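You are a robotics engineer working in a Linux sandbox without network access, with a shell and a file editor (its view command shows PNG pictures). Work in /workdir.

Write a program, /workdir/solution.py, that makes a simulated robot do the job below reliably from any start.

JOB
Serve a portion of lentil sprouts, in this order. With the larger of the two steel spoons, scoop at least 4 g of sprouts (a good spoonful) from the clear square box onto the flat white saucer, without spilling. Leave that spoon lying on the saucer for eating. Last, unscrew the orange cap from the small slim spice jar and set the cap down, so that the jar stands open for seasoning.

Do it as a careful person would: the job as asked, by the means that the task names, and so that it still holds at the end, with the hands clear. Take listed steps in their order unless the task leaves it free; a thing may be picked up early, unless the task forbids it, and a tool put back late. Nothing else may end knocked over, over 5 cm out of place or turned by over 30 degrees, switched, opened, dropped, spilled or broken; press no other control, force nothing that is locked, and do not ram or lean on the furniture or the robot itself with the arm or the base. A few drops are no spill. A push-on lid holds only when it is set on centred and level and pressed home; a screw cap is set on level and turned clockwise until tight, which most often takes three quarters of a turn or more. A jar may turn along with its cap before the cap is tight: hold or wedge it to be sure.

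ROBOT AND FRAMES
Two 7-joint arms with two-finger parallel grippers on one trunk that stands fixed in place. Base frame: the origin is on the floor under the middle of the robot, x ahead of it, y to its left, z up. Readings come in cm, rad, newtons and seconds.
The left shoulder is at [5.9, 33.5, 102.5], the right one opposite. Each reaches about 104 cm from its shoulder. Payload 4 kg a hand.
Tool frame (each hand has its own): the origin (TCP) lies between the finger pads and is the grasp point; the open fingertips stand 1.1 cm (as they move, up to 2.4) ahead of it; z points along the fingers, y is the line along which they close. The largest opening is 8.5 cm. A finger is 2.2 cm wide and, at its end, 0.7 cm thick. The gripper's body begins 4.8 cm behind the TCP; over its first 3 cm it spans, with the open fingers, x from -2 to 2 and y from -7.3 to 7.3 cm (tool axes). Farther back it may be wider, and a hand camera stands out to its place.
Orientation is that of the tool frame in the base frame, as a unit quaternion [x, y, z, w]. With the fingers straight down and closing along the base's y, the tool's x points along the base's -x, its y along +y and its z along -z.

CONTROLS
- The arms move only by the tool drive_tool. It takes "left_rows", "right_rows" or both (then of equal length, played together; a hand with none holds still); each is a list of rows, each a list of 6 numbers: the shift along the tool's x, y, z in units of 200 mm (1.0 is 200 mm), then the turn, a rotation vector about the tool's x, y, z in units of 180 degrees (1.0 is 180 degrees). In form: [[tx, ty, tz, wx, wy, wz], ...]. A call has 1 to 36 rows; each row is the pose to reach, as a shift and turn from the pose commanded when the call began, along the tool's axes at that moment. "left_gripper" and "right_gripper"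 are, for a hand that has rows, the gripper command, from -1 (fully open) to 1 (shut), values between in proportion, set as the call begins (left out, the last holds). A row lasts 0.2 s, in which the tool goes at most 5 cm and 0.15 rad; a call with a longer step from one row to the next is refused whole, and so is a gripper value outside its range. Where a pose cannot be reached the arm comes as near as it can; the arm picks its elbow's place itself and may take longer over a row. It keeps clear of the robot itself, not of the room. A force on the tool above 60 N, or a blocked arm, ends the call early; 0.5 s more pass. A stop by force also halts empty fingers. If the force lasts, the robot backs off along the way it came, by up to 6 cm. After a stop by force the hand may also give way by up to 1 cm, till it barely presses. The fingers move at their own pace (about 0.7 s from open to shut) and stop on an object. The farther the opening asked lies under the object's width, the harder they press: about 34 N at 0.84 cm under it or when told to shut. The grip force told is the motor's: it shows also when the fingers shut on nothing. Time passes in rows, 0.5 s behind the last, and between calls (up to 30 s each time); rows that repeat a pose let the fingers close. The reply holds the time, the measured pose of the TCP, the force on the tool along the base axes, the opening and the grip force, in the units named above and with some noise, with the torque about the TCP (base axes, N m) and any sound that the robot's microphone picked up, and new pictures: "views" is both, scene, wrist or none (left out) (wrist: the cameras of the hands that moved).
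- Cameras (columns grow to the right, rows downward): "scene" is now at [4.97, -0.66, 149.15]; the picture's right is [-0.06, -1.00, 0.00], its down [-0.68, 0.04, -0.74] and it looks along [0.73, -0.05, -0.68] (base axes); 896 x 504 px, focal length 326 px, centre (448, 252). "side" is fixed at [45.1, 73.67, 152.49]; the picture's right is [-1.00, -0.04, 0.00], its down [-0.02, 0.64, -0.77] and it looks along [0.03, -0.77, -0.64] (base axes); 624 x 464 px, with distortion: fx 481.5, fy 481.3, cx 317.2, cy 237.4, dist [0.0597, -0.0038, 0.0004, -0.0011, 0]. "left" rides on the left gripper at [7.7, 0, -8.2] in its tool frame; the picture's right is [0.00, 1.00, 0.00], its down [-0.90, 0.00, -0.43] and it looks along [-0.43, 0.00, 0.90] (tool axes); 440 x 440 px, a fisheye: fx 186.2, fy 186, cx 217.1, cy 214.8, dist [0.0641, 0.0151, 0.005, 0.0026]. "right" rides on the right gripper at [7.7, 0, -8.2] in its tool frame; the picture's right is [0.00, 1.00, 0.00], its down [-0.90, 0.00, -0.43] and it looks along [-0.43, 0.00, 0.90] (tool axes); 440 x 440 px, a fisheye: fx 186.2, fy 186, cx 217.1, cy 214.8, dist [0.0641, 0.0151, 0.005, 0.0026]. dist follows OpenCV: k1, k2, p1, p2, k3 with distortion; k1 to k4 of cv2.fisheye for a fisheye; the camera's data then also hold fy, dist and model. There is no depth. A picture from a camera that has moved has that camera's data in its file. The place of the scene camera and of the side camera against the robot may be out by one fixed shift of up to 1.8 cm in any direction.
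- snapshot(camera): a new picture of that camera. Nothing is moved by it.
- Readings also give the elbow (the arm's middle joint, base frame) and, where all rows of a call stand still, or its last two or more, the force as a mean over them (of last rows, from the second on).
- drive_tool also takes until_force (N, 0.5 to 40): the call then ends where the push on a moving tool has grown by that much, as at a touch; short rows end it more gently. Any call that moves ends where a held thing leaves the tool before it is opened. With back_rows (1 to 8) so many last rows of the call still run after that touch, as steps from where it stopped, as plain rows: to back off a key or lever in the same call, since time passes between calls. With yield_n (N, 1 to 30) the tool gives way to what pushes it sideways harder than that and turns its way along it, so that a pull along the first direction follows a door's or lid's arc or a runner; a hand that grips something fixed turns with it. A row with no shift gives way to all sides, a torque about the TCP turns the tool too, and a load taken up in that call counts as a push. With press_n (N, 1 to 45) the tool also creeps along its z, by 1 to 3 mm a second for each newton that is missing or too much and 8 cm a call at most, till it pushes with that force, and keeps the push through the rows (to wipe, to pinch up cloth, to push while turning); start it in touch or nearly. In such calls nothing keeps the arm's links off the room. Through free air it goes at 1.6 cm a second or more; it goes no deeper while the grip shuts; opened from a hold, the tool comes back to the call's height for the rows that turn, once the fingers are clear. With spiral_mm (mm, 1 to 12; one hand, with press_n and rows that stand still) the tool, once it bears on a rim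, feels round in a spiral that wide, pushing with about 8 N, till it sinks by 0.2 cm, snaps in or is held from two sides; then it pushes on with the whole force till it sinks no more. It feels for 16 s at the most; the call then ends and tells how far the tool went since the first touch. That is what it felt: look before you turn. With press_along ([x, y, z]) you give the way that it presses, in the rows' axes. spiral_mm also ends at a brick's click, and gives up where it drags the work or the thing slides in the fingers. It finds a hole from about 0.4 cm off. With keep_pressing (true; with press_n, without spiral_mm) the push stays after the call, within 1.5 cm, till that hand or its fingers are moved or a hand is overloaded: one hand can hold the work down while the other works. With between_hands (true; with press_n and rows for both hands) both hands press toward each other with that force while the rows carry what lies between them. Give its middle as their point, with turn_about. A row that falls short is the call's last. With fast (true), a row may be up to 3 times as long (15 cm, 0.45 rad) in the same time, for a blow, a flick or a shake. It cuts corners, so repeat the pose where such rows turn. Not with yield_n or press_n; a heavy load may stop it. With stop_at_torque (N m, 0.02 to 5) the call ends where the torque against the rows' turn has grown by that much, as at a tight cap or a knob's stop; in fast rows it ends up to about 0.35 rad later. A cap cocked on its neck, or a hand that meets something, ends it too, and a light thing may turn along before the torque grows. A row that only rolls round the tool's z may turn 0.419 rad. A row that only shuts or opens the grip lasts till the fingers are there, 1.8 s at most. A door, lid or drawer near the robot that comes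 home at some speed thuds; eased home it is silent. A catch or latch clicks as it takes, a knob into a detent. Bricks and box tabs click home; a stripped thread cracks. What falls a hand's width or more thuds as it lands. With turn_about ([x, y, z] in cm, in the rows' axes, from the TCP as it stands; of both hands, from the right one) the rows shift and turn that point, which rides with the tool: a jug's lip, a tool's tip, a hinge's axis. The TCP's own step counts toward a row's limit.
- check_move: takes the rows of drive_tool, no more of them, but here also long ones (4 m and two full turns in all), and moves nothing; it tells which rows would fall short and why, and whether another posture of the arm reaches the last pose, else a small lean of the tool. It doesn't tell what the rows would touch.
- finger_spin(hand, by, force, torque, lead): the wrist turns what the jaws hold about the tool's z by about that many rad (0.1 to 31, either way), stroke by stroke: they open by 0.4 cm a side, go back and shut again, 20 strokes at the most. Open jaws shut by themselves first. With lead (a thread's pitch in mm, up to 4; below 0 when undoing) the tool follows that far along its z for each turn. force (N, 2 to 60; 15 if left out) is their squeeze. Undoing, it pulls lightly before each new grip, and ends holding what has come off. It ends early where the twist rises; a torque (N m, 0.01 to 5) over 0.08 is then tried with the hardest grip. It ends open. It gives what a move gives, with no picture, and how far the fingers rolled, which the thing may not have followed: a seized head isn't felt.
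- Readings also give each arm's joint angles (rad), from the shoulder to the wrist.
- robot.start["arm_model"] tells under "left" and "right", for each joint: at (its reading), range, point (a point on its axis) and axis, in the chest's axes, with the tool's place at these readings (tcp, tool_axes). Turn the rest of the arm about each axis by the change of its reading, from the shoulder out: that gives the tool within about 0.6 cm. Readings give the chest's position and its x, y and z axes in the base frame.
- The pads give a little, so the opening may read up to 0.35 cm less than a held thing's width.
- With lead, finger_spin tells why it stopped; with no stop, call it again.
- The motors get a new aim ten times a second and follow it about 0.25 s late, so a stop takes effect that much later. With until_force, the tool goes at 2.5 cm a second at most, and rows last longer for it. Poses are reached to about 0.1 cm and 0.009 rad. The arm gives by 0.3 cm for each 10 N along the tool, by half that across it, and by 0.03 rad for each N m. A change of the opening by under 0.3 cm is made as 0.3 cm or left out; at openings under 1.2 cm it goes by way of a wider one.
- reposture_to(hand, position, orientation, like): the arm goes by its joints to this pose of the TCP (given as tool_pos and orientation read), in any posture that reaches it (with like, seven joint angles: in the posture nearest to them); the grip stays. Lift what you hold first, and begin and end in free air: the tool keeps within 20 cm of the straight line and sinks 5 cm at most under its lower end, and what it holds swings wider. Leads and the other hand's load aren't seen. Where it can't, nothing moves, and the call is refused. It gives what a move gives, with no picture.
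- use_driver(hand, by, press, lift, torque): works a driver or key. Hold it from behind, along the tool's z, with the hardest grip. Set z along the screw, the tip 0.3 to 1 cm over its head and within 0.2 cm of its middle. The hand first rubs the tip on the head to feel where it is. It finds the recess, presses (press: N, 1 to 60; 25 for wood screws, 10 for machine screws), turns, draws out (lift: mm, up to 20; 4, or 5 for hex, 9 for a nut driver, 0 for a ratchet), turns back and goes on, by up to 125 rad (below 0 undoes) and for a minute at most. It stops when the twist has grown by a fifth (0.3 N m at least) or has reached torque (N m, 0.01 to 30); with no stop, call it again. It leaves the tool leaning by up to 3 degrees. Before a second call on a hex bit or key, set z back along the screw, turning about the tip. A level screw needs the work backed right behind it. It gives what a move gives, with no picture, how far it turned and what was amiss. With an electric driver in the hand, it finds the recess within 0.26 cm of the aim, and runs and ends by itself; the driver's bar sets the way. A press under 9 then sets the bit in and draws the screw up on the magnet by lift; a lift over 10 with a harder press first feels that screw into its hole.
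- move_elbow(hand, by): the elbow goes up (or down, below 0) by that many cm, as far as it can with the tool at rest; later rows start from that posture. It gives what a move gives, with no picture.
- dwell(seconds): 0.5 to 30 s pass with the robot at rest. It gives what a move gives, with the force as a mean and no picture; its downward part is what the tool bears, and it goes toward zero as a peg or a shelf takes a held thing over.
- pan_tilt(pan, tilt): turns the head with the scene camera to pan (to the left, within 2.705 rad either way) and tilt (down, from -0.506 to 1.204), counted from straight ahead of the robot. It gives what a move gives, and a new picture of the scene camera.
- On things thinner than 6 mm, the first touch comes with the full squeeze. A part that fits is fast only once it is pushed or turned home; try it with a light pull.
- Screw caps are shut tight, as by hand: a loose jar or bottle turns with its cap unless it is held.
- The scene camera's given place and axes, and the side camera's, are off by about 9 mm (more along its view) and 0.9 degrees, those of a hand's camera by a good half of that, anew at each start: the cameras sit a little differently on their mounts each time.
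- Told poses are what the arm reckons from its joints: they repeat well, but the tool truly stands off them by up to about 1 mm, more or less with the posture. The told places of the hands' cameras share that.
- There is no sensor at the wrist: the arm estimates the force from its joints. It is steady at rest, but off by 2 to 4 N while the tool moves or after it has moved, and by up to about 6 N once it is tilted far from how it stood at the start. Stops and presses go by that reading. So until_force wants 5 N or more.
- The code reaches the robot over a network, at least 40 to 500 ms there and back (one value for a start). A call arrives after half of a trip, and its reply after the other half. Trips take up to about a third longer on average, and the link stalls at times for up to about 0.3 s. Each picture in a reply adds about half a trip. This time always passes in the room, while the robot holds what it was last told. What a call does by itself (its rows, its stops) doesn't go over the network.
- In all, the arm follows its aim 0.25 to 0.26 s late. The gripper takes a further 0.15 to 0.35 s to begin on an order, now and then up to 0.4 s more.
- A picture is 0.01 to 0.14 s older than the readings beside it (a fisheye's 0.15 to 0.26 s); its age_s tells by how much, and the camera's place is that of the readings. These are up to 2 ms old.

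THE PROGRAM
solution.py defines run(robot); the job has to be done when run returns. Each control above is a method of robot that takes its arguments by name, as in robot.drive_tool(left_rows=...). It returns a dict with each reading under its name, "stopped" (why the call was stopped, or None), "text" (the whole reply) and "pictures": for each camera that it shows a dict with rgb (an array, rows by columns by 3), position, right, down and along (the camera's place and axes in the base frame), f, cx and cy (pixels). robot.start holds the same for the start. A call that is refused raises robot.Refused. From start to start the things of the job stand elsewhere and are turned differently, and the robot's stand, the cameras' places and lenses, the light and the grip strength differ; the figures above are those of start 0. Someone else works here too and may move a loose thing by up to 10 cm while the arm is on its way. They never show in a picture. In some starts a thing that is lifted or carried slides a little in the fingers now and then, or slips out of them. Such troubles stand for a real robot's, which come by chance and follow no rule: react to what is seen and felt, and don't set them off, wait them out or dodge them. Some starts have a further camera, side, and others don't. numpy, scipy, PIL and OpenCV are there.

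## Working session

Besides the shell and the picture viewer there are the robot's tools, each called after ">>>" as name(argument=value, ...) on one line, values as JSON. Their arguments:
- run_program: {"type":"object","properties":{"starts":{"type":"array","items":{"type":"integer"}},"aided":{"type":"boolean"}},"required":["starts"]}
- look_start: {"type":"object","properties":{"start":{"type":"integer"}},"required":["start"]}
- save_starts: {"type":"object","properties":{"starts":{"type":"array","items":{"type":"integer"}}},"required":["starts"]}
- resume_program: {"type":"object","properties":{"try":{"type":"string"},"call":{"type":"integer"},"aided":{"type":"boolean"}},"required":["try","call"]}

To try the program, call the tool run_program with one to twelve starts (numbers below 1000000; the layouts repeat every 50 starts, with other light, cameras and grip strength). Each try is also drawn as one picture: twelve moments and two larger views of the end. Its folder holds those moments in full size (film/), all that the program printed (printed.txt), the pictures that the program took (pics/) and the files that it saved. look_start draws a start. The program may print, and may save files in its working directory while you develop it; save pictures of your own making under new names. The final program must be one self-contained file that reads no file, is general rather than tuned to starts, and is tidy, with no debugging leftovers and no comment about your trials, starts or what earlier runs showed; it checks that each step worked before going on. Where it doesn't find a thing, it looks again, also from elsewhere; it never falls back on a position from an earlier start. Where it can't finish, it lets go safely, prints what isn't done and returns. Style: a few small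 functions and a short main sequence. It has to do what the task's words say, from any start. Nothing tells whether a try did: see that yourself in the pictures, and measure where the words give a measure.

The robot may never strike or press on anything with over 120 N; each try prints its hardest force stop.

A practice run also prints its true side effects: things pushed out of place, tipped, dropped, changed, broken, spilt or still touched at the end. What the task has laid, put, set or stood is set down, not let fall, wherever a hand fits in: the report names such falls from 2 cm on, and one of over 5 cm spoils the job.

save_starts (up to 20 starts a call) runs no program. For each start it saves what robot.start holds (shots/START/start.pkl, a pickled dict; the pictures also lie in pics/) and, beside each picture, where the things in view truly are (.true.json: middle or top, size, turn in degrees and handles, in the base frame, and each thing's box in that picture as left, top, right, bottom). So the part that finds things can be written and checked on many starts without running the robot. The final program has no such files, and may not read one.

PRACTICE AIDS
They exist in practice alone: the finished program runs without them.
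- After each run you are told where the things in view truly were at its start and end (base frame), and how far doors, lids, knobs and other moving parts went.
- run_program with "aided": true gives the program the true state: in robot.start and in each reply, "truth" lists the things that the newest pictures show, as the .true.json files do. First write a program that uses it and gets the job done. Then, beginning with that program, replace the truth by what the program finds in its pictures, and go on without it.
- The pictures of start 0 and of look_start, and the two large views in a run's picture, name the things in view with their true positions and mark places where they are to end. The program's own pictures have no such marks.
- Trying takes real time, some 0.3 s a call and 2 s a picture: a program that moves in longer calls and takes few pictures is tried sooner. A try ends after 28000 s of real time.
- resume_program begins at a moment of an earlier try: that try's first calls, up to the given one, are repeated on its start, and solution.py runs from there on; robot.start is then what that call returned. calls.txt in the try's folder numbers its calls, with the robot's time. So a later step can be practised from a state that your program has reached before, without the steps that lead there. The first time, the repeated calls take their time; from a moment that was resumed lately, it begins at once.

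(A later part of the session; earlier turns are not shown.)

```bash
cd /workdir && ls && wc -l src/* && cat src/a_head.py src/b_view.py src/c_find.py
```

```text
dev
ls_truth.py
pics
runs
shots
solution.py
src
start0
   74 src/a_head.py
   98 src/b_view.py
  127 src/c_find.py
  165 src/d_arm.py
  119 src/e_room.py
  190 src/f_spoon.py
  102 src/g_jar.py
   25 src/h_main.py
  900 total
"""Serve lentil sprouts on the saucer, leave the spoon there and open the spice jar.

Lengths are in cm, angles in rad, places in the robot's base frame.
"""
import itertools
from collections import namedtuple

import cv2
import numpy as np
from scipy.ndimage import distance_transform_edt, map_coordinates
from scipy.optimize import least_squares
from scipy.spatial.transform import Rotation

TOP = 90.0                                   # height of the counter
WORK_MIDDLE, WORK_REACH = (60, 0), (32, 58)  # the part of it that is searched
UP = np.array([0.0, 0.0, 1.0])
deg = np.radians


class Trouble(Exception):
    """A step has not worked."""


class Pose(namedtuple('Pose', 'place axes')):
    """A frame: its origin, and its axes as columns."""

    def moved(self, by):
        return Pose(self.place + by, self.axes)

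    def __matmul__(self, inner):
        return Pose(self.place + self.axes @ inner.place, self.axes @ inner.axes)

    def inverse(self):
        return Pose(-self.axes.T @ self.place, self.axes.T)

    def carry(self, points):
        return self.place + points @ self.axes.T

    @property
    def heading(self):
        return np.arctan2(self.axes[1, 0], self.axes[0, 0])


def unit(heading):
    return np.array([np.cos(heading), np.sin(heading), 0.0])


def at(place, height):
    """The point that lies `height` over the counter at `place`."""
    return np.array([place[0], place[1], TOP + height])


def apart(a, b):
    return np.hypot(a[0] - b[0], a[1] - b[1])


def wrap(angle):
    return (angle + np.pi) % (2 * np.pi) - np.pi


def turned(heading, pitch=0.0, roll=0.0):
    """Axes of a thing that points along heading, nose down by pitch, right side down by roll."""
    return Rotation.from_euler('ZYX', [heading, pitch, roll]).as_matrix()


def hand(heading, lean=0.0):
    """Tool axes with the camera on the side of heading and the fingers leaning that way from straight down."""
    return turned(heading, -lean, np.pi)


def ring(radius, count=48):
    return radius * np.array([unit(a) for a in np.arange(count) * 2 * np.pi / count])


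# ---------------------------------------------------------------- pictures

class View:
    """A picture with its camera.

    `mount` is a correction (shift, turn) in the camera's own axes, `stone` the counter's colour in that camera.
    """

    def __init__(self, picture, mount=np.zeros(6), stone=None):
        self.picture = picture
        self.place, self.axes = camera_pose(picture, mount)
        self.rgb = np.asarray(picture['rgb'], np.float32)
        smooth = cv2.GaussianBlur(self.rgb, (0, 0), 3)
        self.clear = np.ones(self.rgb.shape[:2], np.float32)
        if stone is None:
            stone = np.nanmedian(self.sample(smooth, grid((64, 0), (22, 45), 1.0, 0.0)), axis=(0, 1))
        self.stone = stone
        lit = ((smooth / stone).max(2) > 0.3).astype(np.uint8)
        self.clear = cv2.erode(lit, np.ones((5, 5))).astype(np.float32)      # not the black fingers or the lens's rim
        colour = cv2.GaussianBlur(self.rgb, (0, 0), 0.8) / stone
        red, green, blue = np.log(colour + 0.08).transpose(2, 0, 1)
        self.light = colour.mean(2)                  # 1 is the counter's brightness
        self.pale = colour.min(2)
        self.warm = (red + green) / 2 - blue         # 0 is the counter's tint
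        self.red = red - green

    def project(self, points):
        lens = self.picture
        x, y, z = np.moveaxis((points - self.place) @ self.axes.T, -1, 0)
        if lens.get('model') == 'fisheye':
            across = np.hypot(x, y) + 1e-9
            angle = np.arctan2(across, z)
            scale = angle * np.polyval([*lens['dist'][::-1], 1], angle ** 2) / across
        else:
            scale = 1 / np.maximum(z, 1e-3)
        return lens['f'] * x * scale + lens['cx'], lens.get('fy', lens['f']) * y * scale + lens['cy']

    def sample(self, image, points):
        """The image's values at points in the room; nan where the camera can't see them."""
        if image.ndim == 3:
            return np.stack([self.sample(image[..., k], points) for k in range(3)], -1)
        u, v = self.project(points)
        seen = map_coordinates(self.clear, [v, u], order=0) > 0
        return np.where(seen, map_coordinates(image, [v, u], order=1), np.nan)


def camera_pose(picture, mount):
    axes = np.array([picture['right'], picture['down'], picture['along']], float)
    return picture['position'] + mount[:3] @ axes, Rotation.from_rotvec(mount[3:]).as_matrix() @ axes


def grid(middle, reach, step, height):
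    """A level grid of points, indexed by x and then y."""
    x, y = (middle[k] + step * np.arange(-int(reach[k] / step), int(reach[k] / step) + 1) for k in (0, 1))
    return np.stack(np.broadcast_arrays(x[:, None], y[None, :], TOP + height), -1)


def stone_matches(one, other, middle, step=0.125, half=14, search=20):
    """Pairs of places where two views put the same patch of the counter's pattern."""
    points = grid(middle, (24, 24), step, 0.0)
    a, b = (view.sample(view.light, points).astype(np.float32) for view in (one, other))
    wide = half + search
    for i, j in itertools.product(range(wide, len(a) - wide, 2 * half), repeat=2):
        patch = a[i - half:i + half + 1, j - half:j + half + 1]
        area = b[i - wide:i + wide + 1, j - wide:j + wide + 1]
        if np.isnan(patch).any() or np.isnan(area).mean() > 0.2 or patch.std() < 0.06:
            continue
        fit = cv2.matchTemplate(np.nan_to_num(area, nan=1.0), patch, cv2.TM_CCOEFF_NORMED)
        m, n = np.unravel_index(fit.argmax(), fit.shape)
        if fit[m, n] > 0.6 and 0 < min(m, n) and max(m, n) < 2 * search:
            peak = [0.5 * (lo - hi) / (lo - 2 * mid + hi) for lo, mid, hi in (fit[m - 1:m + 2, n], fit[m, n - 1:n + 2])]
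            yield points[i, j], points[i, j] + step * np.array([m - search + peak[0], n - search + peak[1], 0])


def calibrate(pictures, middle):
    """How a hand camera truly sits: the mount with which its pictures of the counter agree."""
    def on_counter(picture, rays, mount):
        place, axes = camera_pose(picture, mount)
        rays = rays @ axes
        return (place + rays * (TOP - place[2]) / rays[:, 2:])[:, :2]

    mount = np.zeros(6)
    for _ in range(2):
        pairs = []
        for one, other in itertools.combinations([View(picture, mount) for picture in pictures], 2):
            found = np.reshape(list(stone_matches(one, other, middle)), (-1, 2, 3))
            pairs.append([(view.picture, (found[:, k] - view.place) @ view.axes.T)
                          for k, view in enumerate((one, other))])

        def misfit(guess):
            gaps = [(on_counter(*a, guess) - on_counter(*b, guess)).ravel() for a, b in pairs]
            return np.concatenate(gaps + [guess * [0.1, 0.1, 0.1, 6, 6, 6]])
        result = least_squares(misfit, mount, loss='soft_l1', f_scale=0.2, x_scale=[1, 1, 1, 0.02, 0.02, 0.02])
        result = least_squares(misfit, result.x, loss='cauchy', f_scale=0.05, x_scale=[1, 1, 1, 0.02, 0.02, 0.02])
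        mount = result.x
    return mount, int((np.abs(result.fun) < 0.1).sum() // 2)


# ---------------------------------------------------------------- finding things

def spoon_outline(eye):
    """Edge points and outward normals of the large spoon; its origin lies under the middle of the bowl."""
    around = ring(1.0, 28)[np.r_[11:-1:-1, 27:16:-1]]
    along = np.linspace(-15.2, -4.0, 12)
    half = np.interp(along, [-16, -11.5, -6.5], [0.6, 0.55, 0.35])
    height = np.interp(along, [-16, -9.2, -4.5], [0.3, 0.9, 1.6])
    left, outward = np.c_[along, half, height], around * [1.95, 2.95, 0]
    points = np.vstack([left, around * [2.95, 1.95, 0] + 1.3 * UP, left[::-1] * [1, -1, 1]])
    outward /= np.linalg.norm(outward, axis=1, keepdims=True)
    return points, np.vstack([[[0, 1, 0]] * 12, outward, [[0, -1, 0]] * 12])


def drum_outline(radius, low, high):
    """The outline of an upright cylinder as an eye sees it."""
    def outline(eye):
        normals = ring(1.0)
        return radius * normals + np.where(normals @ eye > radius, low, high)[:, None] * UP, normals
    return outline


def steel(view):
    return np.clip(view.warm / 0.1, -0.5, 1.2)


def sprouts(view):
    return np.clip((view.warm - 0.08) / 0.2, 0, 1)


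def china(view):
    return np.clip((view.pale - 1) / 0.4, 0, 1)


def orange(view):
    """Strong on the cap's top and on the spice, strongest on the cap's ribbed side."""
    hue = np.minimum(view.red, view.warm - view.red / 2)
    return np.clip((hue - 0.05) / 0.25, 0, 1) + np.clip((hue - 0.5) / 0.6, 0, 0.5)


# How a thing looks: its outline, the tint in which it stands out, the height of its outline, how far
# to each side of the edge the tint is compared at first and at last, its headings, the least rating.
Shape = namedtuple('Shape', 'name outline tint height gap fine_gap headings need')
SPOON = Shape('spoon', spoon_outline, steel, 1.0, 0.55, 0.25, tuple(deg(range(0, 360, 5))), 0.4)
BOX = Shape('sprout box', drum_outline(8.3, 2.0, 3.0), sprouts, 2.5, 1.8, 0.9, (0.0,), 0.4)
SAUCER = Shape('saucer', drum_outline(7.5, 1.8, 1.8), china, 1.8, 1.0, 0.3, (0.0,), 0.4)
JAR = Shape('spice jar', drum_outline(1.95, 8.5, 10.3), orange, 9.4, 0.7, 0.15, (0.0,), 0.35)


def contrast(view, tint, points, normals, gap):
    """By how much the tint is stronger just inside each edge point than just outside it."""
    return view.sample(tint, points - gap * normals) - view.sample(tint, points + gap * normals)


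def rating(contrasts):
    """How well an outline is borne out, judged by its weaker stretches."""
    if np.isnan(contrasts).mean() > 0.45:
        return 0.0
    stretches = [np.nanmean(part) for part in np.array_split(contrasts, 8) if not np.isnan(part).all()]
    return float(np.mean(sorted(stretches)[:5]))


def fit(view, shape, guess, freedom=None):
    """The pose near a guess that suits the picture best, and its rating.

    `freedom` bounds the search: three shifts and three turns in the thing's own axes.
    """
    if freedom is None:
        freedom = [1.2 * shape.gap, 1.2 * shape.gap, 0, 0, 0, 0.1 * (len(shape.headings) > 1)]
    tint, pose = shape.tint(view), guess
    points, normals = shape.outline(guess.inverse().carry(view.place))
    pivot = points.mean(0)
    steps = np.array(list(itertools.product(*[np.linspace(-s, s, 5) if s else [0] for s in freedom])))
    for k in range(6):
        shifts, turns = steps[:, :3] / 2 ** k, Rotation.from_rotvec(steps[:, 3:] / 2 ** k).as_matrix()
        places, axes = pose.carry(shifts + pivot - turns @ pivot), pose.axes @ turns
        turning = axes.transpose(0, 2, 1)
        gap = max(shape.gap / 1.5 ** k, shape.fine_gap)
        best = np.nansum(contrast(view, tint, places[:, None] + points @ turning, normals @ turning, gap), 1).argmax()
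        pose = Pose(places[best], axes[best])
    gap = (shape.gap + shape.fine_gap) / 2
    return pose, rating(contrast(view, tint, pose.carry(points), normals @ pose.axes.T, gap))


def likely_poses(view, shape, middle, reach, count=6):
    """Poses at which every quarter of the shape's outline roughly matches a top view of the picture."""
    step = shape.gap / 2
    points, normals = shape.outline(np.zeros(3))
    size = int(np.linalg.norm(points[:, :2], axis=1).max() / step) + 5
    places = grid(middle, np.add(reach, size * step), step, shape.height)
    top_view = cv2.GaussianBlur(np.nan_to_num(view.sample(shape.tint(view), places)), (0, 0), 0.7)
    matches = []
    for heading in shape.headings:
        quarters = []
        for part in np.array_split(np.arange(len(points)), 4):
            kernel = np.zeros((2 * size + 1, 2 * size + 1), np.float32)
            for sign in (1, -1):
                cells = np.rint((points - sign * shape.gap * normals)[part] @ turned(heading).T / step).astype(int)
                np.add.at(kernel, (cells[:, 0] + size, cells[:, 1] + size), sign / len(part))
            quarters.append(cv2.filter2D(top_view, -1, kernel)[size:-size, size:-size])
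        matches.append(np.sort(quarters, 0)[:3].mean(0))
    best, which, places = np.max(matches, 0), np.argmax(matches, 0), places[size:-size, size:-size]
    for _ in range(count):
        cell = np.unravel_index(best.argmax(), best.shape)
        yield Pose(at(places[cell], 0), turned(shape.headings[which[cell]]))
        best[np.linalg.norm(places - places[cell], axis=2) < 2.0] = -np.inf


def find(views, shape, middle, reach):
    """The pose of a thing on the counter within reach of a place, from the view that shows it best; or None."""
    fits = [fit(view, shape, guess) for view in views for guess in likely_poses(view, shape, middle, reach)]
    pose, rated = max(fits, key=lambda found: found[1])
    return pose if rated >= shape.need else None


def bare_counter(views, step=0.2):
    """Where the counter is bare, which is where two views agree on its pattern: the grid and a mask."""
    points = grid(WORK_MIDDLE, WORK_REACH, step, 0.0)
    tops = [view.sample(view.light, points).astype(np.float32) for view in views]
    tops = [top - cv2.GaussianBlur(np.nan_to_num(top, nan=1.0), (0, 0), 4) for top in tops]
    bare = np.zeros(points.shape[:2], bool)
    for a, b in itertools.combinations(tops, 2):
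        both, first, second = (cv2.GaussianBlur(product, (0, 0), 3) for product in (a * b, a * a, b * b))
        bare |= both > 0.6 * np.sqrt(first * second) + 0.0005
    return points, bare
```

```bash
cd /workdir && cat src/d_arm.py src/e_room.py
```

```text
# ---------------------------------------------------------------- arms

def hand_points(opening):
    """Points that fill the hand and wrist, in the tool frame."""
    blocks = [(-1.1, 1.1, opening / 2 + 1.2, -1, 2.3), (-1.8, 1.8, opening / 2 + 3.2, -4, -2.5),
              (-2, 2, 6 + 0.15 * opening, -9, -5.5), (-5.4, 9.8, 3, -14, -8.5),
              (-4, 7.7, 4.6, -19, -13), (-4.2, 4.2, 4.2, -36, -19)]
    return np.array([point for back, front, side, rear, tip in blocks for point in itertools.product(
        *[np.linspace(a, b, int((b - a) / 2.5) + 2) for a, b in ((back, front), (-side, side), (rear, tip))])])


class Arm:
    """One arm. Its aim is kept as place, tilt and heading, so that turns never wind the wrist past its stop."""

    def __init__(self, robot, side):
        self.robot, self.side = robot, side
        self.sign = 1 if side == 'left' else -1
        self.shoulder = np.array([5.9, 33.5 * self.sign, 102.5])
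        self.mount, self.stone = np.zeros(6), None
        self.least_width = 0.0              # below this opening, what the hand holds is gone
        self.rest = None                    # a pose at which what it holds can be let go
        measured = self.read(robot.start)
        wrist_roll = robot.start[side + '_joint angles'][6]
        self.aim = self.numbers(measured, self.outward(measured.place) - self.sign * wrist_roll)

    def read(self, reply):
        self.width = reply[self.side + '_grip_width']
        return Pose(np.array(reply[self.side + '_tool_pos'], float),
                    Rotation.from_quat(reply[self.side + '_orientation']).as_matrix())

    def outward(self, place):
        return np.arctan2(place[1] - self.shoulder[1], place[0] - self.shoulder[0])

    @staticmethod
    def numbers(pose, near_heading):
        fingers = pose.axes[:, 2]
        tilt = np.cross(fingers, UP) / np.sinc(np.arccos(np.clip(-fingers[2], -1, 1)) / np.pi)
        heading = Pose(pose.place, Rotation.from_rotvec(-tilt).as_matrix() @ pose.axes).heading
        return np.r_[pose.place, tilt[:2], near_heading + wrap(heading - near_heading)]

    @staticmethod
    def pose_of(numbers):
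        return Pose(numbers[:3], Rotation.from_rotvec([*numbers[3:5], 0]).as_matrix() @ hand(numbers[5]))

    @property
    def pose(self):
        return self.pose_of(self.aim)

    def route(self, poses, step, turn):
        aims = [self.aim]
        for pose in poses:
            change = self.numbers(pose, self.outward(pose.place)) - aims[-1]
            swing = np.linalg.norm(change[3:5]) + abs(change[5])
            count = int(max(np.linalg.norm(change[:3]) / step, swing / turn)) + 1
            aims += list(aims[-1] + np.arange(1, count + 1)[:, None] / count * change)
        return aims[1:]

    def rows(self, aims):
        back, rows = self.pose.inverse(), [np.zeros(6)]
        for aim in aims:
            step = back @ self.pose_of(aim)
            turn = Rotation.from_matrix(step.axes).as_rotvec() / np.pi
            if np.linalg.norm(turn - rows[-1][3:]) > 1:          # past a half turn: go on the same way round
                turn *= 1 - 2 / np.linalg.norm(turn)
            rows.append(np.r_[step.place / 20, turn])
        return {self.side + '_rows': [row.tolist() for row in rows[1:]]}

    def at_ease(self, pose):
        """Whether, with the elbow up, a pose lies within the arm's reach and the wrist's stops."""
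        fingers = pose.axes[:, 2]
        wrist = pose.place - 31 * fingers - self.shoulder
        span = np.linalg.norm(wrist)
        if not 30 < span < 72.3:
            return False
        side = np.cross(UP, wrist) / np.hypot(*wrist[:2])
        along = (42 ** 2 - 31.4 ** 2 + span ** 2) / (2 * span)
        elbow = (along * wrist + np.sqrt(42 ** 2 - along ** 2) * np.cross(wrist, side)) / span
        forearm = (wrist - elbow) / 31.4
        hinge = np.cross(fingers, forearm)
        roll = np.arctan2(hinge @ pose.axes[:, 0], hinge @ pose.axes[:, 1])
        return np.arccos(forearm @ fingers) < 2.0 and abs(roll) < 2.9

    def reaches(self, poses):
        """Whether the robot finds that the arm can pass through the poses from where it is."""
        try:
            return 'fall short' not in self.robot.check_move(**self.rows(self.route(poses, 40, 1.2)))['text']
        except self.robot.Refused:
            return False

    def go(self, *poses, step=4.0, turn=0.14, opening=None, touch=None):
        """Move through the poses. With `touch` (N) the move may end early at a touch; returns whether it did."""
        aims = self.route(poses, step, turn)
        aims.append(aims[-1])
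        extra = {} if touch is None else {'until_force': touch}
        if opening is not None:
            extra[self.side + '_gripper'] = 1 - 2 * opening / 8.5
        for first in range(0, len(aims), 36):
            part = aims[first:first + 36]
            reply = self.robot.drive_tool(**self.rows(part), **extra)
            measured = self.read(reply)
            short = reply['stopped'] or np.linalg.norm(measured.place - part[-1][:3]) > 1.0 or 'out of reach' in reply['text']
            self.aim = self.numbers(measured, self.aim[5] / 2 + part[-1][5] / 2) if short else part[-1]
            if self.width < self.least_width:
                self.least_width = 0.0
                raise Trouble(f'the {self.side} hand has lost what it held')
            if short and touch is None:
                raise Trouble(f'the {self.side} hand was stopped: {reply["stopped"] or "out of reach"}')
            if short:
                return True
        return False

    def shift(self, by, **how):
        return self.go(self.pose.moved(by), **how)

    def grip(self, least, most):
        """Shut the fingers, and make sure that something of the right width is between them."""
        self.go(self.pose, self.pose, opening=0.0)
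        if not least < self.width < most:
            raise Trouble(f'the {self.side} hand has shut to {self.width} cm')
        self.least_width = self.width - 0.5

    def release(self, gap=1.7):
        self.least_width, self.rest = 0.0, None
        self.go(self.pose, self.pose, opening=min(self.width + gap, 8.5))

    def put_down(self, carry_height):
        """Carry what the hand holds to its resting place, lower it until it stands, and let go."""
        self.rise(self.rest.place[2] - TOP + carry_height)
        self.go(self.rest.moved(carry_height * UP), step=3.0)
        self.go(self.rest.moved(min(carry_height, 5) * UP), step=2.0)
        for _ in range(4):
            self.go(self.rest.moved(-0.8 * UP), step=0.35, touch=6)
            if self.aim[2] < self.rest.place[2] + 1.0:
                break
        self.release()
        self.shift(4 * UP, step=1.5)

    def rise(self, height):
        if self.aim[2] < TOP + height - 0.1:
            self.shift((TOP + height - self.aim[2]) * UP, step=2.5)

    def park(self):
        self.rise(16)
        self.go(Pose(at((30, 50 * self.sign), 24), hand(-0.9 * self.sign)))

    def let_go(self):
        """Put down whatever the hand still holds, and take it out of the way."""
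        self.aim = self.numbers(self.read(self.robot.dwell(seconds=1.0)), self.aim[5])
        self.least_width = 0.0
        if self.rest is not None and self.width > 0.15:
            self.put_down(12)
        else:
            self.release()
        self.park()

    def view(self):
        return View(self.robot.snapshot(camera=self.side)['pictures'][self.side], self.mount, self.stone)

    def confirm(self, what, tint, place):
        """Make sure that the hand's camera shows a thing's tint where the thing has been put."""
        view = self.view()
        if not np.nanmean(view.sample(tint(view), place + ring(0.8, 8))) > 0.3:
            raise Trouble(f'the {what} is not seen where it was put')


# ---------------------------------------------------------------- what stands where

BULK = {BOX: (9.6, 6.7), SAUCER: (7.5, 2.0), JAR: (2.3, 10.4)}      # radius and height


class Kitchen:
    """The robot and what it knows of the things on the counter."""

    def __init__(self, robot):
        self.robot = robot
        self.left, self.right = Arm(robot, 'left'), Arm(robot, 'right')
        self.where = {}
        self.served = 0.0                   # grams on the saucer
        self.cap_is_off = False

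    def survey(self, shapes):
        """Calibrate the hand cameras, map the bare counter and find things."""
        self.left.park()
        self.right.park()
        scene = self.scene()
        views = self.sweep(self.left)
        self.left.park()
        views += self.sweep(self.right)
        self.ground, self.bare = bare_counter(views)
        for shape in shapes:
            rough = find([scene], shape, WORK_MIDDLE, WORK_REACH)
            near = rough and find(views, shape, rough.place, (9, 9))
            self.where[shape] = near or find(views, shape, WORK_MIDDLE, WORK_REACH) or rough or self.search(shape)

    def scene(self):
        return View(self.robot.snapshot(camera='scene')['pictures']['scene'])

    def sweep(self, arm):
        """Views of the arm's half of the counter from several sides; they calibrate its camera."""
        pictures = []
        for x, y, heading, lean in ((50, 42, -1.4, 0.3), (39, 24, 0.0, 0.4), (52, 10, 1.0, 0.0), (63, 18, 0.0, 0.4)):
            arm.go(Pose(at((x, y * arm.sign), 21), hand(heading * arm.sign, lean)), opening=8.5)
            self.robot.dwell(seconds=0.5)
            pictures.append(arm.view().picture)
        mount, matches = calibrate(pictures, (56, 25 * arm.sign))
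        if matches > 25:
            arm.mount = mount
        arm.stone = np.mean([View(picture).stone for picture in pictures], axis=0)
        return [View(picture, arm.mount, arm.stone) for picture in pictures]

    def other_views(self):
        """Views from ever other places."""
        yield [self.scene()]
        idle = [arm for arm in (self.right, self.left) if arm.rest is None]
        for arm in idle:
            arm.park()
        for pan in (0.0, -0.45, 0.45):
            yield [View(self.robot.pan_tilt(pan=pan, tilt=0.8)['pictures']['scene'])]
        self.robot.pan_tilt(pan=0.0, tilt=0.8)
        for arm in idle if len(idle) == 2 else ():
            views = self.sweep(arm)
            arm.park()
            yield views

    def search(self, shape):
        for views in self.other_views():
            pose = find(views, shape, WORK_MIDDLE, WORK_REACH)
            if pose:
                return pose
        raise Trouble(f'the {shape.name} is not to be seen')

    def look(self, arm, shape):
        """Find a thing again with a hand's camera; returns how far off it is from where it was expected."""
        before, view = self.where[shape], arm.view()
        pose, rated = fit(view, shape, before)
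        if rated < shape.need + 0.2:
            pose = find([view], shape, before.place, (14, 14))
        if pose is None:
            return np.inf
        self.where[shape] = pose
        ends = np.array([[0, 0, 0], [-15 * (shape is SPOON), 0, 0]])
        return np.linalg.norm(pose.carry(ends) - before.carry(ends), axis=1).max()

    def room(self, points, but=None):
        """The least distance from points to the things that stand on the counter."""
        least = np.inf
        for shape, (radius, height) in BULK.items():
            if shape is not but:
                x, y, z = (points - self.where[shape].place).T
                least = min(least, np.maximum(np.hypot(x, y) - radius, z - height).min())
        return least

    def free_ground(self, vacated=None):
        """A function that tells how much bare counter lies around places."""
        bare = self.bare.copy()
        for point in () if vacated is None else vacated:
            bare |= np.linalg.norm((self.ground - point)[..., :2], axis=2) < 3
        corner, step = self.ground[0, 0], self.ground[1, 0, 0] - self.ground[0, 0, 0]
        distance = distance_transform_edt(bare) * step
        return lambda places: map_coordinates(distance, ((places - corner) / step).T[:2], order=0)

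    def approach(self, arm, shape, plan, opening=None):
        """Close in on a thing, looking at it at every stage, and plan anew when it stands elsewhere.

        plan() gives the stages, as tool poses in the thing's frame, and what else it has chosen,
        which is returned.
        """
        for _ in range(6):
            stages, chosen = plan()
            for k, stage in enumerate(stages):
                arm.go(self.where[shape] @ stage, step=2.0 if k or arm.rest else 4.0, opening=opening)
                off = self.look(arm, shape)
                if off > (1.5 if k + 1 < len(stages) else 0.7):
                    break
            else:
                return chosen
            arm.rise(stages[0].place[2])
            if np.isinf(off) and np.isinf(self.look(arm, shape)):
                arm.rise(stages[0].place[2] + 6)
                if np.isinf(self.look(arm, shape)):
                    self.where[shape] = self.search(shape)
        raise Trouble(f'the hand does not get to the {shape.name}')
```

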